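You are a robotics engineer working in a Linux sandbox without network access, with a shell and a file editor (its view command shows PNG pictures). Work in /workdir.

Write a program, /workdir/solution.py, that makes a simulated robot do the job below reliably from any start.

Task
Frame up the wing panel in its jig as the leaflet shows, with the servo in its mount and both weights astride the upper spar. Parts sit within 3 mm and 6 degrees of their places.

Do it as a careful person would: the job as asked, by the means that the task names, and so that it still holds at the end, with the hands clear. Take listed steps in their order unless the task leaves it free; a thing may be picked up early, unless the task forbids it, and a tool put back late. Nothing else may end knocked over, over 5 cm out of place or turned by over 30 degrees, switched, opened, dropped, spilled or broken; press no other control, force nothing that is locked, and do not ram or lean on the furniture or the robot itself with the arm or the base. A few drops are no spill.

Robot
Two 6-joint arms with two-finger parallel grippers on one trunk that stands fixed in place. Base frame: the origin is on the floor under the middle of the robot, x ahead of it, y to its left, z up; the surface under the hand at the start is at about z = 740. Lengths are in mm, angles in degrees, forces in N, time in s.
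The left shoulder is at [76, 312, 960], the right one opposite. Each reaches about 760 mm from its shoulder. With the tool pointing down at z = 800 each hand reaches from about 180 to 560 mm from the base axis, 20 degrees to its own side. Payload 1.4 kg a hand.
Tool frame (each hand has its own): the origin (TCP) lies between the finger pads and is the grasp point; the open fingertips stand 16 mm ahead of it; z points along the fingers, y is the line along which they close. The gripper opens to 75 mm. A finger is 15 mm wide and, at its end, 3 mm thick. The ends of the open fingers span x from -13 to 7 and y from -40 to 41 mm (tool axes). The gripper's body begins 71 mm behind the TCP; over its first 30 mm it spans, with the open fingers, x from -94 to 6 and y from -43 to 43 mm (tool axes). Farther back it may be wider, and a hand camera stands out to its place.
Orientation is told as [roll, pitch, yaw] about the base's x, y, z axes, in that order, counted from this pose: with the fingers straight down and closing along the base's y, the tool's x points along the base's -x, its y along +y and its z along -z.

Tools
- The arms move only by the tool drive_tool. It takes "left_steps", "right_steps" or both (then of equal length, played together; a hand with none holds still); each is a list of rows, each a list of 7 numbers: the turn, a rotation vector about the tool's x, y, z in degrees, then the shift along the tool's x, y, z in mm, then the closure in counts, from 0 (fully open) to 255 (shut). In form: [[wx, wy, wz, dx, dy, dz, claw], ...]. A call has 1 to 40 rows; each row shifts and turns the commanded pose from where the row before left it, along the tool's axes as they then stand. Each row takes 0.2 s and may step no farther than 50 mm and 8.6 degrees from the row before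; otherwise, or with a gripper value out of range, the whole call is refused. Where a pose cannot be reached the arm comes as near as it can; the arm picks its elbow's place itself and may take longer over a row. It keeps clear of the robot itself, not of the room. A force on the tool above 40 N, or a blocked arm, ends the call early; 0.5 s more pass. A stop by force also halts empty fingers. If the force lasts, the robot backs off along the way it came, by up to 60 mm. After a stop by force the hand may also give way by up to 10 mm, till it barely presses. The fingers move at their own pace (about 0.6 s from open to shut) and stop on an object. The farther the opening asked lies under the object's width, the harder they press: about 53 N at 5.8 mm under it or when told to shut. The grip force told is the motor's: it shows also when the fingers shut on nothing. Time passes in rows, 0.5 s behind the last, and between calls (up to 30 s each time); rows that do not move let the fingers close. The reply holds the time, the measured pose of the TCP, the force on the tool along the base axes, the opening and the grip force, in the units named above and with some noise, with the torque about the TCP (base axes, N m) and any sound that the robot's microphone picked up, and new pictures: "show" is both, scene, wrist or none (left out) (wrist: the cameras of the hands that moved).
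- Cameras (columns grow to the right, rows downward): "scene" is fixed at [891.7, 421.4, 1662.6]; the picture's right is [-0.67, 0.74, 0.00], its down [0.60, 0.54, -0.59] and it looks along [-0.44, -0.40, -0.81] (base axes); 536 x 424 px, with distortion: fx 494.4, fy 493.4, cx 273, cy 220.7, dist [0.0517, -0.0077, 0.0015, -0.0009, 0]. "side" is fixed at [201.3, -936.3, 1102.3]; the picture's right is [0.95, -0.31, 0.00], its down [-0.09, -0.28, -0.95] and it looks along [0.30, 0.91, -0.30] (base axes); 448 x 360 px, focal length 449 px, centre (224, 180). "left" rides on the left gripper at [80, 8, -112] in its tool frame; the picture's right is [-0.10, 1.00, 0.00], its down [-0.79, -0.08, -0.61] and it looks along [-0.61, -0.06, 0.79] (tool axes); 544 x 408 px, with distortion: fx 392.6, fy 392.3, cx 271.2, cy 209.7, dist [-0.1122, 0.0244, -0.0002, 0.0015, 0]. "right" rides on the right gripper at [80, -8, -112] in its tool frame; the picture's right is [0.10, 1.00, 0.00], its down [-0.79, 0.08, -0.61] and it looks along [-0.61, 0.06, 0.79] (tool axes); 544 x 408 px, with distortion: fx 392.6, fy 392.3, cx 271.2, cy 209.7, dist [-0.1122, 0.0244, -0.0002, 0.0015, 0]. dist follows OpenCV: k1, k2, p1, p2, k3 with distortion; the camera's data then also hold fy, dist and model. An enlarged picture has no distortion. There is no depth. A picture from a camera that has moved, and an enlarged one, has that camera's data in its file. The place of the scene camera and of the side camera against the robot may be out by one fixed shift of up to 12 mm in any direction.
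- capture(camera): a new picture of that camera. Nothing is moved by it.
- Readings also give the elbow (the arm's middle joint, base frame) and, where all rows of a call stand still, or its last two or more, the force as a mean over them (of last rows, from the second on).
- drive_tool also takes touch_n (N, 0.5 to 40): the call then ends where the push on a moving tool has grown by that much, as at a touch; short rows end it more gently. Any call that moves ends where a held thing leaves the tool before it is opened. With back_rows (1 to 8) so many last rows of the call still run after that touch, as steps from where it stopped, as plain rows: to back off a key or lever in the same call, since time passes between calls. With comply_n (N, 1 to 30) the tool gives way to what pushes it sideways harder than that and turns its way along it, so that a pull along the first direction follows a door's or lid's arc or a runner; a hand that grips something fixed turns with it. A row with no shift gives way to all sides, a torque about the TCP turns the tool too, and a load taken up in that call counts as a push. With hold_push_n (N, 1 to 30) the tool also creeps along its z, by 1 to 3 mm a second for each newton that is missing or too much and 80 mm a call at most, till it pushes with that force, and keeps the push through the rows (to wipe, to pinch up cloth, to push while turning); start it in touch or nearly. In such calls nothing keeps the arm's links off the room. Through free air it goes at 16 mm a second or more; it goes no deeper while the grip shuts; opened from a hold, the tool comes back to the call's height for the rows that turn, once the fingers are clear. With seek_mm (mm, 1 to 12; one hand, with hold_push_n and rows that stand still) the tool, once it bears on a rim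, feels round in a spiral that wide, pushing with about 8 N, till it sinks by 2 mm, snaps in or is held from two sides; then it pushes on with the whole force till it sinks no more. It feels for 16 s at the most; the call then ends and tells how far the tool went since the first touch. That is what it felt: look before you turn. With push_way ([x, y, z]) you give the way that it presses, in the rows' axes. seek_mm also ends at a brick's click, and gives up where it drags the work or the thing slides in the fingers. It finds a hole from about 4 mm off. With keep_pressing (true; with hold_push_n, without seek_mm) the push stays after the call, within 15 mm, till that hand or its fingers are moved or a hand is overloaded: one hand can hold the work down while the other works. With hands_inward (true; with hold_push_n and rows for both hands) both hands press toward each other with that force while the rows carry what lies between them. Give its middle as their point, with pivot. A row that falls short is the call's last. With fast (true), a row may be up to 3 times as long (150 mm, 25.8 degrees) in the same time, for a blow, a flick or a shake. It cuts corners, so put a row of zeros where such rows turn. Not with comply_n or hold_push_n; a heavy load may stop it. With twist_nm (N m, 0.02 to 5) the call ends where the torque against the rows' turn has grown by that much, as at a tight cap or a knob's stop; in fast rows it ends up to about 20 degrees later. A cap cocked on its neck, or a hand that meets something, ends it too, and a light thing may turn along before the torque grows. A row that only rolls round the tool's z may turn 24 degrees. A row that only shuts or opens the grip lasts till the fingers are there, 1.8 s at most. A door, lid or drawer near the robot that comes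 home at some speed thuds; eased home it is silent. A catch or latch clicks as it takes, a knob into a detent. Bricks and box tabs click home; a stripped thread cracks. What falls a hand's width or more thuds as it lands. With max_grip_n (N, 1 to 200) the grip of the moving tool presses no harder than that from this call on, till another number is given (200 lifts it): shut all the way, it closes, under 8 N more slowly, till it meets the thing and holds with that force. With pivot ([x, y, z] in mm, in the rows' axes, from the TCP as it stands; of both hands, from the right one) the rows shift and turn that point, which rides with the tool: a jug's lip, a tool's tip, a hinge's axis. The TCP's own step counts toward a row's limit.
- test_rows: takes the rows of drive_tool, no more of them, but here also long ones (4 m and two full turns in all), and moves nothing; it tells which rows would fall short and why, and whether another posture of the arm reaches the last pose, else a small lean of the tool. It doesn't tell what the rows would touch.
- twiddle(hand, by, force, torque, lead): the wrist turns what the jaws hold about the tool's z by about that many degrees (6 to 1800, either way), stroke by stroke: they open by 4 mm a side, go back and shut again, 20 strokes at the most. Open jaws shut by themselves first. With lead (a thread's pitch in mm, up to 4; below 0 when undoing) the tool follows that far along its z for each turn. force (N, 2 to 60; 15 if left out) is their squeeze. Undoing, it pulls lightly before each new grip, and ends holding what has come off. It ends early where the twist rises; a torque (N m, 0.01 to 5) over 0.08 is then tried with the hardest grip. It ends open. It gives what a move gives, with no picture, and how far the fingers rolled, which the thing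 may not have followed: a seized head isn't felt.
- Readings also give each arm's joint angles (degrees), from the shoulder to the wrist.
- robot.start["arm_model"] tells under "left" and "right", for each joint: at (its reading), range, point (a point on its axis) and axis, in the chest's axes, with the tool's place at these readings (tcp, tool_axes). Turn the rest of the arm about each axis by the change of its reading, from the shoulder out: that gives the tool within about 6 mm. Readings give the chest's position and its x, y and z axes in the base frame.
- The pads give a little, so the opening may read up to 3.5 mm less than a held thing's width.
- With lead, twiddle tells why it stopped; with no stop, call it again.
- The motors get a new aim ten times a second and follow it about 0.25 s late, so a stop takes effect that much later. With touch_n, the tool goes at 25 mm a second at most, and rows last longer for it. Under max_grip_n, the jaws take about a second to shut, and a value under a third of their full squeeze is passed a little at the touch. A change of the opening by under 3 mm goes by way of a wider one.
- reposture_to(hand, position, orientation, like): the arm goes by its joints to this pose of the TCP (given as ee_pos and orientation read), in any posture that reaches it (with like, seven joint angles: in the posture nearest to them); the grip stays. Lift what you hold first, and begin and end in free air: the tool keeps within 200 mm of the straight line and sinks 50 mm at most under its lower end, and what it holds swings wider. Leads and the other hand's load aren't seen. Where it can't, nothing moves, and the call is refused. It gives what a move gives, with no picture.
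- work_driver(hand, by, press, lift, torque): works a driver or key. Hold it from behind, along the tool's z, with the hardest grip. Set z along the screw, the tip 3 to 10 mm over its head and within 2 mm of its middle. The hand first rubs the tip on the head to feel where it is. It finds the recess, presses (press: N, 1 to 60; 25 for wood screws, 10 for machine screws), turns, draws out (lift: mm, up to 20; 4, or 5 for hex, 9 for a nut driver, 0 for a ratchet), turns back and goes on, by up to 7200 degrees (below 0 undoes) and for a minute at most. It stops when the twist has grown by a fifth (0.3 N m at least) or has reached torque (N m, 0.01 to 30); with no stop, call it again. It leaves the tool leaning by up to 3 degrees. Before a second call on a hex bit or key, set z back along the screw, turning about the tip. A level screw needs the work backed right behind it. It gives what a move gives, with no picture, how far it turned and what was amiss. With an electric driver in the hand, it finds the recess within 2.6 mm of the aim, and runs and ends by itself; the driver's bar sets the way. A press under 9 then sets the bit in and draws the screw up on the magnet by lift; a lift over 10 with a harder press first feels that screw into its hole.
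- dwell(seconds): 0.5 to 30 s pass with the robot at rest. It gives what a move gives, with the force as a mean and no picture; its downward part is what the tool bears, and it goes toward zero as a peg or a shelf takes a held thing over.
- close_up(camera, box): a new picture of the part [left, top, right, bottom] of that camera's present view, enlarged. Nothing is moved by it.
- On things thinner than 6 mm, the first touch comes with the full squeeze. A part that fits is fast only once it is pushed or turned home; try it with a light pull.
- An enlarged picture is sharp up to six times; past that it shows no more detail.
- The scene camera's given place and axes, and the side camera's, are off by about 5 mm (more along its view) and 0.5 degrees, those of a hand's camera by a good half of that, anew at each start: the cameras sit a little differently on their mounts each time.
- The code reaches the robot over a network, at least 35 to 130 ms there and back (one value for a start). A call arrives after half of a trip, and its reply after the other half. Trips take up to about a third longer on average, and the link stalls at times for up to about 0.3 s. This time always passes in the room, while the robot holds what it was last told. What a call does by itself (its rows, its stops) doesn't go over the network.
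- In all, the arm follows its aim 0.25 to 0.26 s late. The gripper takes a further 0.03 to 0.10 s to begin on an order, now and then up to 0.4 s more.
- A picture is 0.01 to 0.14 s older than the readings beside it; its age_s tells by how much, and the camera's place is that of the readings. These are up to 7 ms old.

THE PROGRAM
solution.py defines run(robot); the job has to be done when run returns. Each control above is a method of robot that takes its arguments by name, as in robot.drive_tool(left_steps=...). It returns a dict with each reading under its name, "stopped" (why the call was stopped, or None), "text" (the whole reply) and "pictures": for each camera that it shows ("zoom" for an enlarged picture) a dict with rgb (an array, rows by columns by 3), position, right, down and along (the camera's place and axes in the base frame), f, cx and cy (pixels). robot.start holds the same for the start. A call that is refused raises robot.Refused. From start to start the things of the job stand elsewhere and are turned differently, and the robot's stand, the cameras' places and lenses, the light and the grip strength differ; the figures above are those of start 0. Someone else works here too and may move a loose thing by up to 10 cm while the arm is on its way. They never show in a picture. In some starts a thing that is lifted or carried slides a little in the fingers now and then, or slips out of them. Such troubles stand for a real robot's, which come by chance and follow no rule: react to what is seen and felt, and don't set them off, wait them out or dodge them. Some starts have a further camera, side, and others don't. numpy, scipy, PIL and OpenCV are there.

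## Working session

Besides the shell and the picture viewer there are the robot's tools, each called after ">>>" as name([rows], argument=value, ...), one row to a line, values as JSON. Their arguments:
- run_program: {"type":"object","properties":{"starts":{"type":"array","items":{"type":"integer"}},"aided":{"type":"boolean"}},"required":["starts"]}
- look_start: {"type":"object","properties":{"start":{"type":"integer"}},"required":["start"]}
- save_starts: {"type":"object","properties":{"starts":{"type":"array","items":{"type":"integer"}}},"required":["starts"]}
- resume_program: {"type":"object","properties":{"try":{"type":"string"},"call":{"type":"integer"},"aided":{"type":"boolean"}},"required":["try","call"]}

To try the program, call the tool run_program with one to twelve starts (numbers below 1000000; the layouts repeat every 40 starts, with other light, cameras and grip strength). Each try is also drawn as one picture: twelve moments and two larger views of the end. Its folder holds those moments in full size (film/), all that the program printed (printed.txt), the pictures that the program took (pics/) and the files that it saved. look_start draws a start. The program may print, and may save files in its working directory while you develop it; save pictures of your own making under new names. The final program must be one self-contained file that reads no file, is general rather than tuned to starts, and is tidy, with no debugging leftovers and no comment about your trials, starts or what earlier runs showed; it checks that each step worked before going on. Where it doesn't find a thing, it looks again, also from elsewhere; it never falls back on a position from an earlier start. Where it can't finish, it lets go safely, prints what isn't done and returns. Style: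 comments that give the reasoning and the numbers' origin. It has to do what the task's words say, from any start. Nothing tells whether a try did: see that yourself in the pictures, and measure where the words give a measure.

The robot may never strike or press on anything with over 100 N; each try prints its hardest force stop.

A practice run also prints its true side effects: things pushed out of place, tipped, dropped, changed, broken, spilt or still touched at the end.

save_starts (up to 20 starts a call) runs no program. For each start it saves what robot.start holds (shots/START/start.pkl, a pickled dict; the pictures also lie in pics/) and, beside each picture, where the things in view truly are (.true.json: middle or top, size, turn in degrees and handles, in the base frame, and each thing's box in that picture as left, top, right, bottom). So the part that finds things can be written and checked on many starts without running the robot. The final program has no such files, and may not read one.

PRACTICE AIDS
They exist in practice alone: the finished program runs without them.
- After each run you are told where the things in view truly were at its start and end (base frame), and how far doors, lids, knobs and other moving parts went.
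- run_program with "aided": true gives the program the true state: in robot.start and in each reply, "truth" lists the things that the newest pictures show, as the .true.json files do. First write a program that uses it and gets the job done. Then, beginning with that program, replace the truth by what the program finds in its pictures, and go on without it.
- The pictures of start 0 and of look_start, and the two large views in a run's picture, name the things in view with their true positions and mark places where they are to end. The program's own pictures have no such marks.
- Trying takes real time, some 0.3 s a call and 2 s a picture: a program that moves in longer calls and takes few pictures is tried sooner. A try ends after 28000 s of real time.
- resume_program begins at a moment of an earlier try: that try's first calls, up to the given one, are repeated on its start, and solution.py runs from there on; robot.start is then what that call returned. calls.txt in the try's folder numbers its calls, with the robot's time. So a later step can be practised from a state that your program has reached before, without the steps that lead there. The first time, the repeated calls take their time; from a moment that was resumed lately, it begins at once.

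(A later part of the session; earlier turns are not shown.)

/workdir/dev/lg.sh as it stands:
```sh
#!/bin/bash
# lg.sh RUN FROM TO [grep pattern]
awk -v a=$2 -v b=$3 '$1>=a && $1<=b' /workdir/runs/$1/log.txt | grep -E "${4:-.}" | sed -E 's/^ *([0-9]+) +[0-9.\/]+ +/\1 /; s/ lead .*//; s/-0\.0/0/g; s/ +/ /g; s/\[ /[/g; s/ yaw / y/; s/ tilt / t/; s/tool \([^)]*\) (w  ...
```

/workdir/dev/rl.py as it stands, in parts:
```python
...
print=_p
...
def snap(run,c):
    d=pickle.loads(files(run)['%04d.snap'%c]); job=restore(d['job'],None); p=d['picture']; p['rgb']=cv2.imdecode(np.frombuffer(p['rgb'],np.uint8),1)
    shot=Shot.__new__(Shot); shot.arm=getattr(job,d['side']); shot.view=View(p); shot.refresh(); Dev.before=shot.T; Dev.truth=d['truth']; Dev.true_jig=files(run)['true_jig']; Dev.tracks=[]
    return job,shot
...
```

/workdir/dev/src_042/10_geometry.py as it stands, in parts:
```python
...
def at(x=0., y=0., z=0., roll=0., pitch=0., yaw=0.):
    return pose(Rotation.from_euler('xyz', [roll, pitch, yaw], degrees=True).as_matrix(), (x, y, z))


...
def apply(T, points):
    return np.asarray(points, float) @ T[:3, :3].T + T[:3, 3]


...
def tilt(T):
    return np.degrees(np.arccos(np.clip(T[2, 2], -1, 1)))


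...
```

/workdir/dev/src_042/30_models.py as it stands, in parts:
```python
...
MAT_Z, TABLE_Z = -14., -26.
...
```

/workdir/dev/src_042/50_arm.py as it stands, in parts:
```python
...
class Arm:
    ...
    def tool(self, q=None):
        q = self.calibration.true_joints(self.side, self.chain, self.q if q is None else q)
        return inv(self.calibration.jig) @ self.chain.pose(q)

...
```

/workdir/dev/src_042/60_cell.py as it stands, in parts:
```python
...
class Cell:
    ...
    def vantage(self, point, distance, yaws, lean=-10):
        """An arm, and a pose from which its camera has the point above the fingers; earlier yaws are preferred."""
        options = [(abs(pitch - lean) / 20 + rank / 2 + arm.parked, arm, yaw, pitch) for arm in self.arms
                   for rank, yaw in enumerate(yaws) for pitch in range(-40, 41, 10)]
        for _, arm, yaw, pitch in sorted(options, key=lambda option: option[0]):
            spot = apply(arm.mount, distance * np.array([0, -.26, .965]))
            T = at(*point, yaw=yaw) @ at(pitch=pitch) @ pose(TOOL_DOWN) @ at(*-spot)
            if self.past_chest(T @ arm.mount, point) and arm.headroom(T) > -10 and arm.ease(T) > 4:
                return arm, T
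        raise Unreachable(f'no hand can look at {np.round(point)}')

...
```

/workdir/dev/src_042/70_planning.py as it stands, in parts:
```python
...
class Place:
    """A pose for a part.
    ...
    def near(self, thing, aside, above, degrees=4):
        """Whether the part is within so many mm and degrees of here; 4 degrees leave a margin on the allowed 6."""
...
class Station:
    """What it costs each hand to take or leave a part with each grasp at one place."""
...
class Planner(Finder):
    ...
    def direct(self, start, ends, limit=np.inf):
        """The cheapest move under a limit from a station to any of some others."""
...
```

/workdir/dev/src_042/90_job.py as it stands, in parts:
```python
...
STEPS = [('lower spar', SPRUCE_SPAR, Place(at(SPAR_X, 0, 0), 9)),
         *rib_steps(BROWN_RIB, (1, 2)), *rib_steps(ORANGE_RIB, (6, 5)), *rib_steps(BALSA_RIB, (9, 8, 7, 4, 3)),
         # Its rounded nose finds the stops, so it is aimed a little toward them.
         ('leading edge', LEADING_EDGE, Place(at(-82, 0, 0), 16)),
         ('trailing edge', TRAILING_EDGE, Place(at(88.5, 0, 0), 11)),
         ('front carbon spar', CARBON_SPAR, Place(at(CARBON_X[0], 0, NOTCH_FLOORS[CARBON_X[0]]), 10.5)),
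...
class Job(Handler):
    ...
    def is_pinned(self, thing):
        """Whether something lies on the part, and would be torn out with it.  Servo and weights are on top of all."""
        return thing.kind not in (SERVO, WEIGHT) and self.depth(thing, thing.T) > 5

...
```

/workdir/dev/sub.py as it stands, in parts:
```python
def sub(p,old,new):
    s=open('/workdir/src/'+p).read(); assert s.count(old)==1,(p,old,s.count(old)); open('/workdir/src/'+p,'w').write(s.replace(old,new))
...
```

```bash
cd /workdir && cat src/80_handling.py src/90_job.py
```

```text
# ======================================================================================
# Picking up and putting in.
# ======================================================================================

PRESS = 4.                               # N: gets past the joints' friction and the chamfers, and harms nothing
RUB = 2.5                                # N with which a part bears on a rim while it is slid into the gap


class Handler(Planner):
    def pick(self, thing, move):
        arm, grasp, kind, planned = self.take_turn(move.arm), move.grasp, thing.kind, thing.T
        tips = np.array([apply(FINGERTIP, (x, y * move.opening / 2, 0)) for x in (-7, 7) for y in (-1, 1)])
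        rise = apply(thing.T, kind.solid.corners)[:, 2].max() + 10 - apply(thing.T @ grasp.tool, tips)[:, 2].min()
        arm.travel(shifted(thing.T @ grasp.tool, rise * UP), move.opening)
        for _ in range(5):
            shot = self.look(arm)          # a brown rib's shady side hardly shows, and the chest may hide a part
            if not self.locate(shot, thing, .35) and self.past_chest(shot.T, thing.middle()):
                thing.lose(thing.T)
                raise Trouble(f'the {kind.name} is not where it was')
            if gap(thing.T, planned)[0] > 15 or gap(thing.T, planned)[1] > 10:
                raise Trouble(f'the {kind.name} has moved')
            tool = thing.T @ grasp.tool
            off = tool[:3, 3] - arm.tool()[:3, 3]
            if abs(off[2]) < 1.5 and np.linalg.norm(off) < 2.5:
                break
            arm.follow(arm.route([shifted(tool, max(-off[2] - 3, 6) * UP), tool], 2.5))
        if self.relief(thing.middle(), thing).clearance(apply(tool, tips)) < 1.6 and not isinstance(kind, Block):
            arm.follow([arm.q] * 3, free=False, forces=[-UP * RUB] * 3)      # a low part is felt for on its ground
        arm.grip(45 if kind.kg else 25)    # N: firm on the brass, and sparing the balsa
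        if not grasp.fits(arm.opening):
            arm.release(max(move.opening, arm.opening + 6))
            if isinstance(kind, Block):    # it may lie otherwise than it seemed
                thing.lose()
            raise Trouble(f'the fingers did not close on the {kind.name}')
        move.origin.T = thing.T
        thing.T, thing.holder, arm.load, arm.move = inv(arm.tool()) @ thing.T, arm, thing, move
        thing.square()

    @staticmethod
    def misses(thing, place):
        """From where the part meets its guides to where it should."""
        return apply(place.T, thing.kind.guided) - apply(thing.where(), thing.kind.guided)

    def line_up(self, arm, place, height):
        """Comes down to a height over the place, and again from above until the readings say it is in line.

        Friction then holds each joint as it will on the rest of the way down.
        """
        thing = arm.load
        for attempt in range(4):
            over = shifted(place.T @ inv(thing.T), height * UP)
            arm.follow(arm.route([shifted(over, max(arm.tool()[2, 3] - over[2, 3] - 3, 6) * UP), over], 2))
            if attempt == 0:
                self.watch_load(arm, from_side=False)
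            if (abs(self.misses(thing, place)[:, :2]) * thing.kind.WEIGHTS).max() < (.9 if place.guided else 1.5):
                return

    @staticmethod
    def press_home(arm, place, path=(), forces=()):
        """Goes on from a path down to the place, presses, and eases off till the part just rests there."""
        thing = arm.load
        path = list(path) + arm.line(path[-1] if path else arm.q, place.T @ inv(thing.T), 1.8)
        first = forces[-1] if forces else 0 * UP
        forces = list(forces) + [first * (0, 0, 1)] * (len(path) - len(forces))
        presses = np.array([.4, .7, 1, 1, 1, .6, .25]) * PRESS + 9.81 * thing.kind.kg
        arm.follow(path + path[-1:] * len(presses), free=False, forces=forces + [-UP * press for press in presses])

    def nudge(self, arm, place):
        """Slides a part that stands on a rim toward its gap, with a push that grows till friction is overcome."""
        thing = arm.load
        miss = self.misses(thing, place).mean(0)
        way = miss * (*thing.kind.WEIGHTS, 0)
        way /= max(np.linalg.norm(way), .5)
        down = -UP * (RUB + 9.81 * thing.kind.kg)
        level, path, forces = shifted(place.T, -miss[2] * UP), [arm.q], []
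        for share, swing in zip(np.linspace(0, 1, 13), [0, 0, 0, 1, 0, -1, 0, 1, 0, -1, 0, 1, 0]):
            path += arm.line(path[-1], level @ at(yaw=swing * share * thing.kind.SWING) @ inv(thing.T), 20)
            forces.append(down + way * RUB * share)
        self.press_home(arm, place, path[1:], forces)

    def tilt_in(self, arm, place):
        """Enters a snug place corner first.  Its walls line the part up as it is pushed against them and righted."""
        thing, rim = arm.load, shifted(place.T, (place.rise - 3) * UP)
        corners = thing.kind.solid.corners
        half = abs(corners[corners[:, 2] == 0]).max(0)

        def entering(way, lift, aside, depth):
            """The low corner lies aside of its own and under the rim, with the far edges lifted over it."""
            vector = np.cross(UP, way * lift / np.maximum(2 * half, 1))
            return shifted(swung(rim, rim[:3, 3] + way * half, vector), -way * aside - depth * UP)

        # Rows of lift, aside, depth, push and press.  A lift of 3.3 mm catches the walls; more would wedge the servo.
        stages = (3.3, 3, -4, 0, 0), (3.3, 3, 2, 0, RUB), (3.3, .5, 3, RUB, RUB), (0, 0, 5, RUB, RUB)
        # It leans toward the nose, where the ribs' walls are higher, and to the side that suits the arm.
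        ways = np.array([(-1., 1, 0), (-1, -1, 0)])
        way = max(ways, key=lambda way: arm.ease(entering(way, 3.3, 3, 0) @ inv(thing.T)))
        below = rim[2, 3] + 6 - thing.where()[2, 3]
        if below > 0:                      # straight out before it is tilted again
            arm.slide(shifted(arm.tool(), below * UP))
        self.line_up(arm, Place(entering(way, 3.3, 3, 0), 0, False), 4)
        path, forces = [arm.q], []
        for first, last in zip(stages, stages[1:]):
            for *stage, push, press in np.linspace(first, last, 7)[1:]:
                path += arm.line(path[-1], entering(way, *stage) @ inv(thing.T), 20)
                forces.append(way * push - UP * press)
        self.press_home(arm, place, path[1:], forces)

    @staticmethod
    def level_spar(arm, place):
        """A rib may roll the lower spar onto an edge.  Drawn across it, the rib's flat underside rolls it back."""
        stages = (0, 17, 0), (-9, 17, 0), (-9, 13, RUB), (-14, 8, RUB), (-14, 17, 0)      # x, z and press
        path, forces = [arm.q], []
        for x, z, press in stages:
            path += arm.line(path[-1], place.T @ at(x, 0, z) @ inv(arm.load.T), 1. if press else 3.)
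            forces += [-UP * press] * (len(path) - 1 - len(forces))
        arm.follow(path[1:], free=False, forces=forces)

    def is_home(self, arm, place):
        self.watch_load(arm)
        return place.has_caught(arm.load)

    def let_go(self, arm, opening):
        thing = arm.load
        thing.T, thing.holder = thing.where(), None
        arm.release(opening)

    def put(self, arm, place):
        """Puts the held part down; False, with the part still in the fingers, if it will not go in."""
        thing, over_fences = arm.load, FENCE_TOP + 3 - place.T[2, 3]
        arm.travel(shifted(place.T, max(place.rise + 10, over_fences + 8) * UP) @ inv(thing.T))
        self.watch_load(arm)
        if isinstance(thing.kind, Strip) and over_fences > place.rise + 3 and place.guided:
            self.line_up(arm, place, over_fences)
        for _ in range(4):
            if place.snug:
                self.tilt_in(arm, place)
            else:
                self.line_up(arm, place, place.rise)
                self.press_home(arm, place)
            if not place.guided or self.is_home(arm, place):
                break
            self.nudge(arm, place)
            if self.is_home(arm, place):
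                break
            if isinstance(thing.kind, Rib) and 3.5 < thing.where()[2, 3] < 7:      # in the clips, but not on the plate
                self.level_spar(arm, place)
        else:
            return False
        self.let_go(arm, arm.move.parting)
        return True

    def give_back(self, arm):
        """Sets the held part down by the readings alone: a block at its stopover, else where it was picked up."""
        thing, move, place = arm.load, arm.move, arm.move.origin
        if isinstance(thing.kind, Block):  # a false sighting in the fingers may be what went wrong
            thing.T = inv(move.grasp.tool)
            if not move.place.guided:
                place, move.place = move.place, move.origin
        arm.travel(shifted(place.T, 25 * UP) @ inv(thing.T))
        self.press_home(arm, place)
        self.let_go(arm, move.opening)
        thing.lose(place.T)

    def straighten(self, thing, place):
        """For a part under others.  A rib that only leans in its clips can be pinched and stood upright there."""
        move, relief = Move(), self.relief(place.T[:3, 3], thing)
        if isinstance(thing.kind, Rib) and place.near(thing, 3, 1.6, 12):
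            move = self.direct(Station(relief, thing.kind, Place(thing.T, 0)), [Station(relief, thing.kind, place)])
        if move.grasp is None:
            raise Missing(f'the {thing.kind.name} is out of place under other parts')
        self.tried.append(move)
        self.pick(thing, move)
        try:
            self.press_home(move.arm, place)
        finally:
            self.let_go(move.arm, move.parting)
        move.arm.back_off()

    def check(self, arm, thing, place):
        """Looks at where a part has come to lie: from the side with the other hand, else from closer by."""
        if self.locate_at(self.look_on(arm, thing), thing, place) and place.holds(thing):
            return
        if not any(self.locate_at(self.look_over(thing, again), thing, place) for again in (False, True)):
            thing.lose()


# ======================================================================================
# The job, in the leaflet's order.
# ======================================================================================

def rib_steps(kind, slots):
    """Far slots come first, so that the near ones are still free for handing a rib from one arm to the other."""
    return [(f'{kind.name} in slot {slot}', kind, Place(at(0, SLOTS[slot - 1], 0), 11)) for slot in slots]


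STEPS = [('lower spar', SPRUCE_SPAR, Place(at(SPAR_X, 0, 0), 9)),
         *rib_steps(BROWN_RIB, (1, 2)), *rib_steps(ORANGE_RIB, (6, 5)), *rib_steps(BALSA_RIB, (9, 8, 7, 4, 3)),
         # Its rounded nose finds the stops, so it is aimed a little toward them.
         ('leading edge', LEADING_EDGE, Place(at(-82, 0, 0), 16)),
         ('trailing edge', TRAILING_EDGE, Place(at(88.5, 0, 0), 11)),
         ('front carbon spar', CARBON_SPAR, Place(at(CARBON_X[0], 0, NOTCH_FLOORS[CARBON_X[0]]), 10.5)),
         ('rear carbon spar', CARBON_SPAR, Place(at(CARBON_X[1], 0, NOTCH_FLOORS[CARBON_X[1]]), 10)),
         ('upper spar', SPRUCE_SPAR, Place(at(SPAR_X, 0, NOTCH_FLOORS[SPAR_X]), 11)),
         ('servo mount', MOUNT, Place(at(RECESS_X, -19, 10), 11.5, snug=True)),
         ('servo', SERVO, Place(at(RECESS_X, -19, 5.7), 18.5, snug=True)),
         ('weight by the root', WEIGHT, Place(at(SPAR_X, 95, 18), 13, aside=2)),
         ('weight by the tip', WEIGHT, Place(at(SPAR_X, -133, 18), 13, aside=2))]
# The trailing edge is first laid on the ribs' tails, where it tips to their slope.
ON_TAILS = Place(at(54, 0, rib_height(41)), 6, False, at(53.5, 0, rib_height(53.5), pitch=15.5))


class Job(Handler):
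    def push_out(self, thing):
        """Pushes the trailing edge down the ribs' tails until it drops in between them and the stops.

        Its place lies too far out for an upright tool, and nothing there would guide it in from above.
        """
        start = apply(thing.T, thing.kind.corners)[:, 0].min() - 6
        for arm, y, lean in [(arm, y, lean) for lean in (-30, -40) for y in (-19, 19) for arm in self.arms[::-1]]:
            # The open fingers stand in two gaps between ribs and push with their far corners.
            first, last = (at(x, y, 10.5, pitch=lean) @ pose(TOOL_DOWN) @ at(6.5) @ inv(FINGERTIP) for x in (start, 78))
            if arm.ease(last) > 3:
                self.take_turn(arm).travel(shifted(first, 30 * UP), 73)
                self.look(arm)
                arm.slide(shifted(first, 27 * UP))
                arm.slide(first)
                self.look(arm)
                arm.slide(first)
                arm.slide(last, 1.5, free=False)
                arm.slide(shifted(last, (-10, 0, 3)), free=False)
                arm.back_off()
                thing.T = at(88.5, 0, 0)
                return arm
        raise Missing('no hand reaches the trailing edge\'s place')

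    def make_room(self, thing):
        """For a part that no hand can grip: moves a loose neighbour aside, or else has the part looked at afresh."""
        for other in self.things:
            if (isinstance(other.kind, Block) and other is not thing and other.T is not None and not other.placed
                    and np.linalg.norm(other.middle() - thing.middle()) < 70):
                for place in self.on_mat(other, other.kind.RESTS[:1])[:1]:
                    if self.plan(other, place).grasp is not None:
                        return self.advance(other, place)
        thing.lose()
        raise Trouble(f'no hand can grip the {thing.kind.name} as it seems to lie')

    def advance(self, thing, place):
        """One move of a part toward its place."""
        if any(arm.load not in (None, thing) for arm in self.arms):
            raise Trouble('a hand still holds another part')
        if thing.holder is None:
            if thing.T is None and not self.find(thing):
                raise Missing(f'the {thing.kind.name} was not found')
            if gap(thing.T, place.T)[0] < 10 and self.is_pinned(thing):
                self.straighten(thing, place)
                return self.look_again(thing, place)
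            if isinstance(thing.kind, Block):      # its neighbours should be known before the fingers go down
                for other in self.things:
                    if other.T is None and isinstance(other.kind, Block) and not other.sought:
                        self.find(other)
            if thing.kind is TRAILING_EDGE and np.linalg.norm((thing.T[:3, 3] - (65, 0, 10)) / (30, 3, 12)) < 1:
                return self.check(self.push_out(thing), thing, place)
            move = self.plan(thing, ON_TAILS if thing.kind is TRAILING_EDGE else place)
            if move.grasp is None:
                return self.make_room(thing)
            self.tried.append(move)
            self.pick(thing, move)
        arm = thing.holder
        for target in arm.move.place, arm.move.origin:     # if it will not go in, it goes back for a new grasp
            if self.put(arm, target):
                arm.back_off()
                if target is arm.move.origin and isinstance(thing.kind, Block):
                    return thing.lose()    # it may lie otherwise than it seemed
                if target.tipped is not None:
                    target, thing.T = Place(target.tipped, target.rise, False), target.tipped
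                return self.check(arm, thing, target)
        raise Trouble(f'the {thing.kind.name} does not sit down')

    def recover(self, keep=None):
        """Lifts the hands.  A part that is still between the fingers is set down, unless it is the one to keep."""
        for arm in self.arms:
            thing = arm.load
            if thing is not None and not arm.move.grasp.fits(arm.opening):
                print(f'the {thing.kind.name} has left the fingers')
                thing.lose(*[end.T for end in (arm.move.place, arm.move.origin) if gap(end.T, thing.where())[0] < 60])
            try:
                if not arm.parked:
                    arm.follow(arm.way_up())
                if arm.load not in (None, keep):
                    self.give_back(arm)
            except Trouble as trouble:
                print(trouble)

    def fitted(self, kind, place):
        return next((t for t in self.things if t.kind is kind and t.placed and place.still_holds(t)), None)

    def undone(self):
        return [(name, kind, place) for name, kind, place in STEPS if not self.fitted(kind, place)]

    def is_pinned(self, thing):
        """Whether something lies on the part, and would be torn out with it.  Servo and weights are on top of all."""
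        return thing.kind not in (SERVO, WEIGHT) and self.depth(thing, thing.T) > 5

    def install(self, kind, place):
        """False if the part is not in its place after eight moves or tries."""
        spare = [thing for thing in self.things if thing.kind is kind and not thing.placed]
        thing = min(spare, key=lambda t: 1e4 if t.T is None else np.linalg.norm(t.T[:3, 3] - place.T[:3, 3]))
        for tries_left in range(8, -1, -1):
            if thing.T is not None and thing.holder is None:
                thing.placed = place.holds(thing)
                if thing.placed:
                    self.tried = []
                    return True
            if tries_left:
                keep = thing if thing.holder is None and tries_left > 1 else None      # a fresh grasp gets two tries
                try:
                    self.advance(thing, place)
                except Missing:
                    raise
                except Trouble as trouble:
                    print(trouble)
                    self.recover(keep)
        print(f'the {kind.name} would not go in')
        return False

    def look_again(self, thing, place):
        arm, last = self.right if place.T[1, 3] > 0 else self.left, thing.T
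        self.other(arm).park()
        if not self.is_pinned(thing):
            self.check(arm, thing, place)
        elif self.locate_at(self.look_on(arm, thing), thing, place):
            # From the side, a lean shows a third smaller than it is.
            if not place.still_holds(thing) or tilt(thing.T) > 3:
                if not self.locate_at(self.look_over(thing), thing, place):
                    thing.T = last         # others hide too much of it to tell

    def review(self):
        """Looks once more at every part that is in, since later work or someone else may have shifted it."""
        for _, kind, place in STEPS:
            thing = self.fitted(kind, place)
            if thing is not None:
                thing.placed = False
                self.look_again(thing, place)
                thing.placed = thing.T is not None and place.still_holds(thing)

    def build(self):
        """Whenever a part will not go in, those before it are checked and, if need be, put in anew."""
        for _ in range(4):
            try:
                if len(self.things) < len(STEPS):
                    self.find_jig()
                    self.take_stock()
                for _, kind, place in self.undone():
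                    if not self.install(kind, place):
                        break
                self.review()
                if not self.undone():
                    return
            except Missing:
                raise
            except Trouble as trouble:
                print(trouble)
                self.recover()

    def withdraw(self):
        """Sets down what is held and takes the hands clear."""
        for _ in range(3):
            try:
                for arm in self.arms:
                    if arm.load is not None:
                        self.recover()
                    arm.park()
            except Trouble as trouble:
                print(trouble)


def run(robot):
    job = Job(robot)
    try:
        job.build()
    except (Trouble, robot.Refused) as trouble:
        print(trouble)
    finally:
        job.withdraw()
    undone = [name for name, _, _ in job.undone()]
    print('Not done: ' + ', '.join(undone) if undone else 'The panel is framed up.')
```

```bash
cd /workdir && cat > /tmp/e1.py <<'E'
exec(open('/workdir/dev/sub.py').read())
sub('60_cell.py', '''        """An arm, and a pose from which its camera has the point above the fingers; earlier yaws are preferred."""
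        options = [(abs(pitch - lean) / 20 + rank / 2 + arm.parked, arm, yaw, pitch) for arm in self.arms
                   for rank, yaw in enumerate(yaws) for pitch in range(-40, 41, 10)]
        for _, arm, yaw, pitch in sorted(options, key=lambda option: option[0]):
            spot = apply(arm.mount, distance * np.array([0, -.26, .965]))
''', '''        """An arm, and a pose from which its camera has the point above the fingers; earlier yaws are preferred.

        Where no pose at that distance will do, as close to the chest, one from farther off is taken.
        """
        options = sorted(((abs(pitch - lean) / 20 + rank / 2 + arm.parked, arm, yaw, pitch) for arm in self.arms
                          for rank, yaw in enumerate(yaws) for pitch in range(-40, 41, 10)), key=lambda item: item[0])
        for farther, (_, arm, yaw, pitch) in product((0, 40, 80), options):
            spot = apply(arm.mount, (distance + farther) * np.array([0, -.26, .965]))
''')
sub('80_handling.py', 'place.near(thing, 3, 1.6, 12)', 'place.near(thing, 6, 2, 20)')
E
python3 /tmp/e1.py; cat src/70_planning.py | sed -n 1,210p
```

```text
# ======================================================================================
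# Planning: which hand grips where, and where a part is set down in between if it must be.
# ======================================================================================

class Place:
    """A pose for a part.

    rise: how far over it the part is lined up, 3 mm clear of what guides it in.
    tipped: the pose that the part drops into from here, if it is let go on an edge.
    snug: it is a close fit in both x and y, without a chamfer.
    aside: how far off sideways the part may seem.  Guides hold a part that is down between them to 1 mm,
    so only one that can slide along them needs a margin on the allowed 3 mm.
    """

    def __init__(self, T, rise, guided=True, tipped=None, snug=False, aside=3.):
        self.T, self.rise, self.guided, self.tipped, self.snug, self.aside = T, rise, guided, tipped, snug, aside

    def ways(self, kind):
        other = Place(self.T @ at(yaw=180), self.rise, self.guided, snug=self.snug, aside=self.aside)
        return [self] + [other] * kind.reversible

    def near(self, thing, aside, above, degrees=4):
        """Whether the part is within so many mm and degrees of here; 4 degrees leave a margin on the allowed 6."""
        kind, T = thing.kind, thing.where()
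        for way in self.ways(kind):
            misses = apply(T, kind.corners) - apply(way.T, kind.corners)
            if (np.linalg.norm(misses.mean(0)[:2]) < aside and abs(misses[:, 2].mean()) < above
                    and abs(misses[:, 2]).max() < above + .9 and gap(T, way.T)[1] < degrees):
                return True
        return False

    def holds(self, thing):
        return self.near(thing, self.aside if self.guided else 2, 1.6)

    def still_holds(self, thing):
        """For a second look at a part that was in; two looks differ by up to 0.5 mm."""
        return self.near(thing, self.aside + .5, 2.)

    def has_caught(self, thing):
        """Whether a held part is so far between its guides that it will drop home, should the fingers be in the way."""
        return self.near(thing, 3, np.clip(self.rise - 6, 1.6, 4))


class Station:
    """What it costs each hand to take or leave a part with each grasp at one place."""

    def __init__(self, relief, kind, place):
        self.relief, self.kind, self.place, self.T = relief, kind, place, place.T
        self.rooms, self.eases = {}, {}

    def upright(self, grasp):
        """Whether the tool comes from above and closes about level.  The limits lie between the grasps' steps."""
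        _, closing, pointing = self.T[2, :3] @ grasp.tool[:3, :3]
        return pointing < -np.cos(51.5 * DEG) and abs(closing) < np.sin(38 * DEG)

    def room(self, grasp):
        """The cost of the fingers' nearness to other things, and by how much they can open."""
        if grasp not in self.rooms:
            tool = self.T @ grasp.tool

            def over(spare, margin):
                points = FINGER_POINTS + np.sign(FINGER_POINTS) * (0, (grasp.width + spare) / 2, 0)
                return self.relief.clearance(apply(tool, points), margin)

            self.rooms[grasp], closed = (np.inf, 0.), over(-.6, 0)
            if closed > -.1 and self.relief.clearance(apply(tool, BODY_POINTS), 10) > 3:
                cost = 4 * (over(.6, 0) < .9) + 1.5 * (over(0, 1.5) < .9) + 1.5 * (over(0, 2.5) < 2.9)
                # Fingers that open just over a rib would drag it along.
                least = np.clip(closed - .2, -.1, 1.8)
                self.rooms[grasp] = cost, next((spare for spare in (16, 12, 8, 5) if over(spare, 1.5) > least), 4)
        return self.rooms[grasp]

    def taking(self, grasp):
        cost, spare = self.room(grasp)
        return cost + (16 - spare) / 5 + 6 * (spare < 8)

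    def leaving(self, grasp):
        cost, spare = self.room(grasp)
        drop = 0 if self.place.tipped is None else gap(self.T, self.place.tipped)[1]
        return cost + max(10 - spare, 0) / 2 + drop / 10

    def ease(self, arm, grasp):
        """The cost of nearness to the arm's limits, there and at the height of travel."""
        if (arm, grasp) not in self.eases:
            tool = self.T @ grasp.tool
            ease = arm.ease(tool)
            if ease > 1:
                ease = min(ease, arm.ease(shifted(tool, UP * (SAFE_Z + 10 - min(self.T[2, 3], 20)))) + 3)
            self.eases[arm, grasp] = 12 / (ease + 1) if ease > 1 else np.inf
        return self.eases[arm, grasp]


class Move:
    """One hand takes a part with one grasp from one station to another."""

    def __init__(self, cost=np.inf, arm=None, grasp=None, start=None, end=None):
        self.cost, self.arm, self.grasp = cost, arm, grasp
        if grasp is not None:
            self.origin, self.place = start.place, end.place
            self.opening = grasp.width + max(start.room(grasp)[1], 8)
            self.parting = grasp.width + max(end.room(grasp)[1], 5)


class Planner(Finder):
    def __init__(self, robot):
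        super().__init__(robot)
        self.tried = []                    # the moves of the present step

    def doubt(self, start, arm, grasp):
        """If the part is back where a move began, that move has failed, and those like it may fail too."""
        return sum(2 + 2 * (move.arm is arm) for move in self.tried
                   if gap(move.origin.T, start.T)[0] < 8 and gap(move.grasp.tool, grasp.tool)[1] < 20)

    def direct(self, start, ends, limit=np.inf):
        """The cheapest move under a limit from a station to any of some others."""
        best = Move(limit)
        for grasp, end in product(filter(start.upright, start.kind.grasps), ends):
            if grasp.cost < best.cost and end.upright(grasp) and grasp.cost + start.taking(grasp) < best.cost:
                for arm in self.arms:
                    cost = grasp.cost + self.doubt(start, arm, grasp) + start.taking(grasp) + start.ease(arm, grasp)
                    cost += end.leaving(grasp) if cost < best.cost else np.inf
                    cost += end.ease(arm, grasp) if cost < best.cost else np.inf
                    if cost < best.cost:
                        best = Move(cost, arm, grasp, start, end)
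        return best

    def toward(self, start, ends, stops):
        """The first move toward any of the ends: direct if that is easy, else by way of a stop."""
        best = self.direct(start, ends)
        cheapest = best.cost
        for stop in stops:
            if cheapest < 12:
                break
            first = self.direct(start, [stop], cheapest - 4)
            if first.grasp is not None:
                onward = self.direct(stop, ends, cheapest - 3 - first.cost)
                if onward.grasp is not None:
                    best, cheapest = first, first.cost + onward.cost + 3
        return best

    def free(self, places, berth, thing):
        others = [other for other in self.things if other.T is not None and other is not thing]
        points = np.vstack([apply(other.T, [*other.kind.outline, other.kind.middle]) for other in others])
        return [place for place in places if np.linalg.norm((points - place.T[:3, 3])[:, :2], axis=1).min() > berth]

    def on_mat(self, thing, rests, tips=()):
        """Places for a block on the free mat in front of the jig, on each of its rests, and tipped by some angles."""
        kind, own = thing.kind, thing.T[1, 3]
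        spots = self.free([Place(at(-150, y, MAT_Z), 0) for y in range(-165, 350, 30)], 55, thing)
        spots = dict.fromkeys(min(spots, key=lambda spot: abs(spot.T[1, 3] - y))
                              for y in (-15, -105, own / 2, own) if spots)

        def standing(spot, yaw, turned):
            turned = turned @ at(*-kind.middle)
            return spot.T @ at(z=-apply(turned, kind.solid.corners)[:, 2].min(), yaw=yaw) @ turned

        places = []
        for spot, yaw, rest in product(spots, (0, 180, 90, -90, 45, -45, 135, -135), rests):
            flat, (long, wide, high) = standing(spot, yaw, rest), abs(rest[:3, :3]) @ kind.size
            places.append(Place(flat, 7, False))
            for tip, (roll, pitch, base) in product(tips, ((1, 0, wide), (0, 1, long))):
                if abs(tip) * DEG < .8 * np.arctan2(base, high):       # so that it falls back, not over
                    tipped = standing(spot, yaw, at(roll=roll * tip, pitch=pitch * tip) @ rest)
                    places.append(Place(tipped, 7, False, flat))
        return places

    def stopovers(self, thing):
        """Free places where a part can stand upright between two grasps."""
        kind = thing.kind
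        if isinstance(kind, Block):
            return self.on_mat(thing, kind.RESTS[:1])
        if isinstance(kind, Rib):
            slots = [at(0, y, 0) for y in SLOTS[1:-1]] + [at(RACK_X, y, MAT_Z) for y in RACK_SLOTS[:4]]
            ribs = [other.T for other in self.things if isinstance(other.kind, Rib) and other.T is not None]
            return [Place(T, 11) for T in slots if all(gap(T, other)[0] > 20 for other in ribs)]
        lanes = [Place(at(LANE_X, y, LANE_Z, yaw=yaw), 6, False) for y in LANES[1:5] for yaw in (90, -90)]
        # The ribs' crowns are level behind the notch, or across it for a wide strip.
        crowns = [Place(at(SPAR_X + 11 * (kind.size[0] < 20), y, rib_height(SPAR_X), yaw=yaw), 6, False)
                  for y in (0, -38, -76, -114) for yaw in (0, 180)]
        return self.free(lanes, 15, thing) + crowns * all(t.placed for t in self.things if isinstance(t.kind, Rib))

    def plan(self, thing, place):
        """The next move toward a place; it has no grasp if there is none."""
        kind, reliefs = thing.kind, {}

        def stations(places):
            for place in places:
                spot = tuple(place.T[:2, 3].round(-1))
                reliefs[spot] = reliefs.get(spot) or self.relief(spot, thing)
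                yield Station(reliefs[spot], kind, place)

        def stops(places):                 # a short move without a turn would gain nothing
            short = 70 if isinstance(kind, Block) else 10
            return stations(place for place in places if not place.near(thing, short, 5))

        start, = stations([Place(thing.T, 11, isinstance(kind, Rib))])
        best = self.toward(start, list(stations(place.ways(kind))), stops(self.stopovers(thing)))
        if isinstance(kind, Block):
            # Else it is stood up, or at least moved to where it is easier to grip.  One move turns it by
            # 75 degrees at most, so it may be let go tipped and drop the rest of the way.
            lying = max(kind.RESTS, key=lambda rest: rest[2, :3] @ thing.T[2, :3])
            for rests in kind.RESTS[:1], kind.RESTS[1:5] if tilt(lying) > 135 else [], [lying]:
                if best.grasp is None:
                    ends = list(stops(self.on_mat(thing, rests, (17, -17, 34, -34))))
                    best = self.toward(start, ends, stops(self.on_mat(thing, [lying]) if tilt(lying) > 45 else []))
        return best
```

```bash
cd /workdir && bash dev/lg.sh 042_start252 560 600 | cut -c1-200 | tail -60; sed -n 1,12p dev/dv.py
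```

```text
560 look r 0.82 373 [0. -0.1 0. ]
560 locate r carbon spar T 0.68 141 [76|83] (-55.5 0.2 17.2|0.0 0.0 -0.1) 
560 CHECK
561 look r 0.93 458 [0. 0. -0.]
561 locate r carbon spar T 0.91 99 [89|80] (31.7 -0.1 13.6|0 0.0 0.1) 
562 look r 0.87 433 [-0. -0. 0.]
562 locate r spruce spar T 0.86 96 [80|80] (-25.7 0.6 19.9|0 0.0 0) 
563 look r 0.91 317 [0. -0. -0.]
563 locate r mount False 0.83 39 [31|0] (4.3 -20.3 10.1|-1.1 0.1 -0.7) 
563 CHECK
564 look r 0.94 314 [-0. -0. 0.]
564 locate r servo False 0.73 32 [20|-10] (3.1 -19.3 5.3|-2.1 -0.7 1.8) 
566 play r 49 tool (-17.7 -6.5 118.0|0 -10.2 -35.0) w 0.0 F [-0.1 0.3 -0.7] 
567 look r 0.96 368 [-0.3 -0.6 0.7]
567 locate r servo T 0.92 79 [72|43] (3.4 -19.3 5.3|-1.3 -0.7 1.4) 
567 CHECK
568 look l 0.91 632 [0. 0. -0.]
568 locate l weight T 0.98 85 [83|83] (-26.2 95.0 17.8|-0.2 0.0 0.3) 
570 play r 49 tool (-149.4 -399.7 168.2|0.4 -39.7 42.8) w 74.3 F [-0.9 1.1 0.2] 
570 CHECK
571 look r 0.92 571 [0.6 0.6 -1.7]
571 locate r weight T 0.99 86 [85|81] (-25.7 -132.9 17.7|0.4 -0.2 -0.2) 
571 STEP 17 weight by the root pics 259
571 STRAIGHTEN
571 PICK
572 play r 40 tool (-13.4 -44.9 56.1|10.0 -0.1 -0.3) w 11.4 F [-1.3 0.5 0.4] 
573 look r 0.95 271 [-0.5 -0.8 0.5]
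573 locate r orange rib T 0.87 45 (-1.0 -37.4 -0.1|10.5 0.0 0) 
574 play r 9 tool (-14.9 -44.8 39.0|10.5 -0.1 0) w 11.4 F [-0.1 -0.2 0.5] 
575 look r 0.91 178 [-0.4 0.2 0.1]
575 locate r orange rib T 0.80 61 (-1.0 -37.3 0|11.2 -0.2 -0.1) 
576 play r 5 tool (-15.2 -45.1 37.5|11.1 0 0) w 11.4 F [-3.4 -0.6 0.1] 
577 look r 0.91 175 [0.1 0.8 0. ]
577 locate r orange rib T 0.75 53 (-0.8 -37.2 0.1|11.7 -0.3 -0.1) 
578 play r 3 tool (-14.6 -44.1 37.8|11.0 -0.3 0.2) w 3.0 F [1.3 0.4 0.3] 
579 play r 11 w 3.0 F [-4. -1.2 -0.6] held (-1.8 -37.8 -0.6|0 0.3 -0.3)
579 LET_GO
580 play r 3 tool (-14.9 -38.1 37.3|0.2 0.3 -0.4) w 7.7 F [0.7 0.5 0.9] 
581 play r 8 tool (-15.2 -37.8 65.5|0.1 0.6 -0.3) w 7.7 F [0.4 0.6 -0.7] 
582 play r 40 tool (-149.8 -400.5 169.1|-0.2 -40.0 43.1) w 74.8 F [-0.2 0.8 0.4] 
583 look r 0.90 515 [0.1 0.1 -1.1]
583 locate r orange rib T 0.69 59 [32|42] (-0.5 -38.2 -0.3|1.5 0.0 0) 
583 STEP 18 weight by the tip pics 263
583 STRAIGHTEN
583 PRINT the orange rib is out of place under other parts
583 WITHDRAW
583 PRINT Not done: orange rib in slot 5
import numpy as np, cv2, pickle, glob, json, time, os, sys
np.set_printoptions(precision=2,suppress=True,linewidth=170)
for f in sorted(glob.glob('/workdir/src/*.py')): exec(compile(open(f).read(),f,'exec'),globals())
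def overlay(view,edges_list,scale=2):
    im=cv2.resize(view.rgb.astype(np.uint8),None,fx=scale,fy=scale,interpolation=cv2.INTER_CUBIC)[...,::-1].copy()
    for s in edges_list:
        if not hasattr(s,'edges'): continue
        e=s.edges; P=view.project(e.points)
        for p,f in zip(P,s.found):
            cv2.circle(im,tuple(np.round(((p+.5)*scale-.5)*8).astype(int)),8,(0,255,0) if f else (0,0,255),-1,cv2.LINE_AA,3)
    return im
def sheet(ims,cols,out='/workdir/pics/m.png',scale=1):
```

```bash
cd /workdir && cat > dev/t10.py <<'E'
exec(open('/workdir/dev/rl.py').read())
job,shot=snap('042_start252',583)
for name,kind,place in STEPS:
    if 'slot 5' in name: break
rib=[t for t in job.things if t.kind is kind and abs(t.T[1,3])<10][0]
print(rib.T.round(2), tilt(rib.T), place.near(rib,6,2,20), job.is_pinned(rib))
relief=job.relief(place.T[:3,3],rib)
T0=rib.T
for roll in (0,4,7,10,13,16,19):
  for s in (1,-1):
    rib.T=place.T@at(roll=s*roll)
    t=time.time(); m=job.direct(Station(relief,kind,Place(rib.T,0)),[Station(relief,kind,place)])
    print(s*roll, place.near(rib,6,2,20), m.cost, m.arm and m.arm.side, m.grasp and m.grasp.tool[:3,3], m.grasp and m.opening)
rib.T=T0
m=job.direct(Station(relief,kind,Place(rib.T,0)),[Station(relief,kind,place)]); print(m.cost, m.grasp and m.grasp.tool[:3,3])
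job,shot=snap('042_start265',423)
point=np.array([-193,260,MAT_Z+7])
for side in range(4):
    yaws = (0, 30, -30, 60, -60, 90, -90) if side == 0 else np.array([75, 100, 50, -75, -100]) * (-1) ** side
    t=time.time()
    try:
        arm,T=job.vantage(point,220,yaws,(-10,-10,-10,25)[side]); print(side,arm.side,T[:3,3],tilt(T),time.time()-t)
    except Unreachable as e: print(side,e,time.time()-t)
E
python3 dev/t10.py
```

```text
[[ 1.    0.   -0.   -0.68]
 [ 0.    0.97  0.22 -0.39]
 [ 0.   -0.22  0.97  0.11]
 [ 0.    0.    0.    1.  ]] 13.001991043339094 True True
0 True 17.511659539493206 right [-13.5   0.   39. ] 12
0 True 17.511659539493206 right [-13.5   0.   39. ] 12
4 True 18.956256470600675 right [-13.5   0.   39. ] 12
-4 True 17.39627021281881 right [-13.5   0.   39. ] 12
7 True 24.18514859430903 right [-17.59   0.    38.07] 12
-7 True 10.886995660270355 right [-13.5   0.   39. ] 12
10 True 24.17844529341815 right [-17.59   0.    38.07] 12
-10 True 11.01852164245582 right [-13.5   0.   39. ] 12
13 True 24.17236173156308 right [-17.59   0.    38.07] 12
-13 True 10.426940473134648 right [-13.5   0.   39. ] 16
16 True inf None None None
-16 True 10.809896805999644 right [-13.5   0.   39. ] 16
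19 True inf None None None
-19 True 19.158772618068465 right [-13.5   0.   39. ] 12
19.47224595143355 [-13.5   0.   39. ]
0 left [-125.15  261.12  102.39] 140.00000000000003 0.011923074722290039
1 no hand can look at [-193.  260.   -7.] 0.023401737213134766
2 no hand can look at [-193.  260.   -7.] 0.014391183853149414
3 no hand can look at [-193.  260.   -7.] 0.0231781005859375
```

```bash
cd /workdir && bash dev/lg.sh 042_start252 470 545 | cut -c1-170 | grep -v " look " | head -90
```

```text
470 play r 42 tool (-188.0 13.6 77.0|-0.2 -9.9 99.3) w 52.3 F [1.5 0.8 0.8] 
471 test every row is in reach
472 play r 6 tool (-188.2 15.2 38.6|0.0 -9.8 99.7) w 52.3 F [0.6 0.5 0.8] 
473 locate r weight T 1.00 77 [77|77] (-188.6 16.9 -14.0|0.5 -0.2 9.7) 
474 test every row is in reach
475 play r 12 tool (-188.4 12.9 13.7|0 -10.6 99.6) w 52.3 F [0.1 -0.7 1.5] 
476 locate r weight T 1.00 89 [89|89] (-188.1 16.5 -13.8|0.7 -0.1 9.8) 
477 play r 3 tool (-188.6 13.9 13.8|-0.2 -10.5 99.9) w 35.5 F [0. -0.3 0.2] 
477 PUT
478 play r 28 w 35.5 F [-4.7 -3.8 -2.4] held (-26.9 96.4 60.4|0.2 0.2 0.3)
479 play r 3 w 35.5 F [-1.1 -1.4 -2.5] held (-25.8 95.9 60.9|0.1 0.2 0.1)
480 play r 4 w 35.5 F [-0.6 -0.5 -1.1] held (-25.8 96.0 41.9|0.2 0.2 -0.2)
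481 play r 3 w 35.5 F [-0.5 -0.1 -1.9] held (-25.8 95.9 42.0|0.2 0.2 -0.2)
482 load own T 1.00 61 (-26.2 97.8 41.8|-0.1 -0.1 0.1) slid [0.1 0.3 -0.1 -1.4 0.1 1.2] 
483 load side T 0.91 52 [47|47] (-26.2 97.4 41.6|0.1 -0.1 0.1) slid [-0.2 0.5 0.1] 
483 LINE_UP
484 play r 7 w 35.5 F [0.2 0.7 -2.2] held (-24.6 94.7 32.1|0.2 -0.1 0)
485 play r 3 w 35.5 F [-0.1 0.1 -1.5] held (-24.7 94.7 32.0|0.1 -0.1 0)
486 load own T 0.98 63 (-25.5 95.2 32.8|0.0 -0.3 0.1) slid [0.3 -0. -0.1 0. 0.1 -0. ] 
487 play r 16 w 35.5 F [-2.3 -2.3 1.9] held (-26.4 94.7 17.2|0.1 0.2 0)
487 IS_HOME
488 load own T 0.98 45 (-26.3 96.0 17.4|0 0.3 0.3) slid [0.1 0.1 -0.4 -0.7 0.1 0.4] 
489 load side T 1.00 43 [43|43] (-26.3 94.8 18.0|-1.2 0.3 0.3) slid [1.2 0.8 -0.7] 
489 is_home -> T
489 LET_GO
490 play r 3 tool (-25.9 91.7 46.5|0.3 -10.0 89.9) w 52.7 F [-0.4 -0.7 -1.6] 
490 put -> T
491 play r 8 tool (-26.8 91.3 74.5|0.5 -10.0 89.8) w 52.7 F [-0.9 0.4 -0.5] 
491 CHECK
492 locate l weight T 0.98 86 [84|81] (-26.3 94.8 17.8|-0.6 -0.1 0.3) 
492 STEP 18 weight by the tip pics 220
492 PLAN weight left tip [-0. -1. 12.2] from (51.2 464.8 0.8|-0.1 -20.2 62.9) to (-150.0 -9.1 12.7|0.0 -20.0 -90.0) cost 2.4 final False open 48 52
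492 PICK
493 play r 30 tool (-149.6 -400.1 169.9|0.3 -40.0 43.0) w 74.9 F [-0.2 0.1 -0.3] 
496 play l 41 tool (51.2 463.3 26.5|-0.1 -20.4 62.9) w 47.7 F [-0.2 0.6 0. ] 
497 locate l weight T 1.00 78 [78|78] (54.6 470.8 -26.1|-1.3 -0.1 152.7) 
498 play l 12 tool (51.4 465.0 0|0.1 -21.1 62.6) w 47.7 F [-3. -0.8 1.4] 
499 locate l weight T 1.00 80 [80|80] (54.7 470.6 -26.0|-1.3 0.2 152.6) 
500 play l 3 tool (51.6 465.6 0.8|-0.1 -21.0 62.8) w 36.1 F [-1.3 -0.1 -0.3] 
500 PUT
502 play l 62 w 36.1 F [-0.5 1.3 -1.6] held (-148.8 -16.1 37.6|0.0 -0.1 -0.1)
503 play l 3 w 36.1 F [0.3 -0.2 -2. ] held (-148.9 -16.1 37.7|0.0 -0.1 -0.1)
504 load own T 0.84 59 (-148.8 -14.6 38.3|1.3 0.2 -0.8) slid [0.8 1.3 0.7 -0. -0.4 0.2] 
505 load side T 0.98 79 [77|76] (-148.8 -15.7 38.4|0.7 0.2 -0.8) slid [-0.6 -0.9 0.2] 
505 LINE_UP
506 play l 24 w 36.1 F [-0.4 0. -1.3] held (-150.2 -17.1 -4.4|-0.3 -0.1 -0.2)
507 play l 3 w 36.1 F [-0.4 -0.4 -0.6] held (-150.2 -17.1 -4.4|-0.3 -0.1 -0.2)
507 miss 3.2 F 0.8
508 load own T 0.88 61 (-149.6 -18.0 -5.2|-0.5 -0.2 0.5) slid [0.7 -0. -0.2 0. -0.1 0. ] 
509 play l 6 w 36.1 F [-1.7 2.3 -0.8] held (-149.5 -15.4 -6.8|-0.4 0.1 0.2)
510 play l 3 w 36.1 F [-1. -1.7 -2. ] held (-149.7 -15.6 -6.7|-0.4 0.1 0.1)
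511 play l 12 w 36.1 F [3.8 -5.7 2.6] held (-151.3 -14.2 -15.0|0.3 0.0 -0.1)
511 LET_GO
512 play l 3 tool (-150.8 -7.5 10.9|0.6 -20.0 -90.2) w 52.9 F [-0.5 1.3 -0.5] 
512 put -> T
513 play l 8 tool (-152.2 -6.9 38.1|0.2 -19.5 -90.2) w 52.9 F [0.3 0. -1. ] 
513 miss 3.4 F 1.0
513 CHECK
514 locate r weight T 1.00 118 [118|117] (-151.5 -11.9 -13.9|0.1 0.1 0.9) 
515 play l 26 tool (-185.3 11.2 90.8|0 -20.0 -34.9) w 0.0 F [0. 0.2 -0.3] 
516 locate l weight T 0.99 92 [91|87] (-151.1 -11.1 -13.9|-0.2 -0.1 0.4) 
516 PLAN weight right tip [0. 0. 12.] from (-151.1 -12.5 14.1|-0.1 0.2 90.4) to (-25.0 -131.5 46.0|0.0 0.0 -90.0) cost 0.7 final T open 52 52
516 PICK
517 play l 25 tool (-149.5 399.3 171.3|-0.3 -40.2 -42.7) w 75.0 F [0.9 -1. 0.3] 
519 play r 35 tool (-150.1 -12.4 40.2|-0.3 0.0 90.1) w 52.2 F [-0.4 0.7 1.2] 
520 locate r weight T 1.00 72 [72|72] (-151.4 -11.6 -13.9|0.3 -0.3 0.6) 
521 play r 12 tool (-152.3 -13.1 12.9|-0.2 -0.2 90.9) w 52.2 F [-1.5 -1.6 -0.1] 
522 locate r weight T 1.00 86 [86|86] (-151.7 -10.9 -14.8|0.4 -0.2 0.6) 
523 play r 3 tool (-152.8 -12.7 13.8|-0.4 -0.2 90.9) w 35.6 F [1.3 -0.1 -1. ] 
523 PUT
525 play r 69 w 35.6 F [-0.9 0. -0.7] held (-25.0 -133.4 40.8|0.1 0.0 -180.0)
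526 play r 3 w 35.6 F [0. 0.6 -1.6] held (-25.1 -133.4 40.9|0.1 0.0 -180.0)
527 load own T 1.00 60 (-26.4 -131.4 41.9|-0.5 -0.1 -179.1) slid [-0.1 0.6 -0.6 0.4 0.1 -0.3] 
528 load side T 1.00 80 [80|80] (-26.4 -132.0 41.8|-0.5 -0.1 -179.1) slid [-0. -0.5 0.1] 
528 LINE_UP
529 play r 6 w 35.6 F [-0.8 1.1 -1.1] held (-25.0 -132.6 32.0|-0.1 0.1 180.0)
530 play r 3 w 35.6 F [-0.3 -0.1 -1.6] held (-25.0 -132.6 32.1|-0.1 0.1 180.0)
531 load own T 0.95 56 (-25.4 -133.3 32.8|0 0 179.8) slid [-0. 0. -0.5 -0. 0. -0. ] 
532 play r 16 w 35.6 F [-2.7 0. 1.3] held (-25.8 -133.7 16.9|0.1 -0.2 -180.0)
532 IS_HOME
533 load own T 0.92 49 (-25.9 -134.0 17.5|1.6 -0.3 180.0) slid [0.1 -1.5 -0.4 -0. 0. 0.4] 
534 load side T 0.96 44 [42|40] (-25.9 -133.9 18.0|0.9 -0.3 180.0) slid [0.8 -0.1 -0.5] 
534 is_home -> T
534 LET_GO
535 play r 3 tool (-26.0 -131.1 45.8|-0.2 -0.4 -90.4) w 52.6 F [0.1 -0.4 -0.6] 
535 put -> T
536 play r 8 tool (-25.9 -131.5 75.0|-0.4 -0.4 -90.5) w 52.6 F [0.4 -0.6 0. ] 
536 CHECK
537 locate l weight T 0.96 82 [79|77] (-26.1 -133.5 18.0|0.1 -0.1 -179.7) 
537 REVIEW
```

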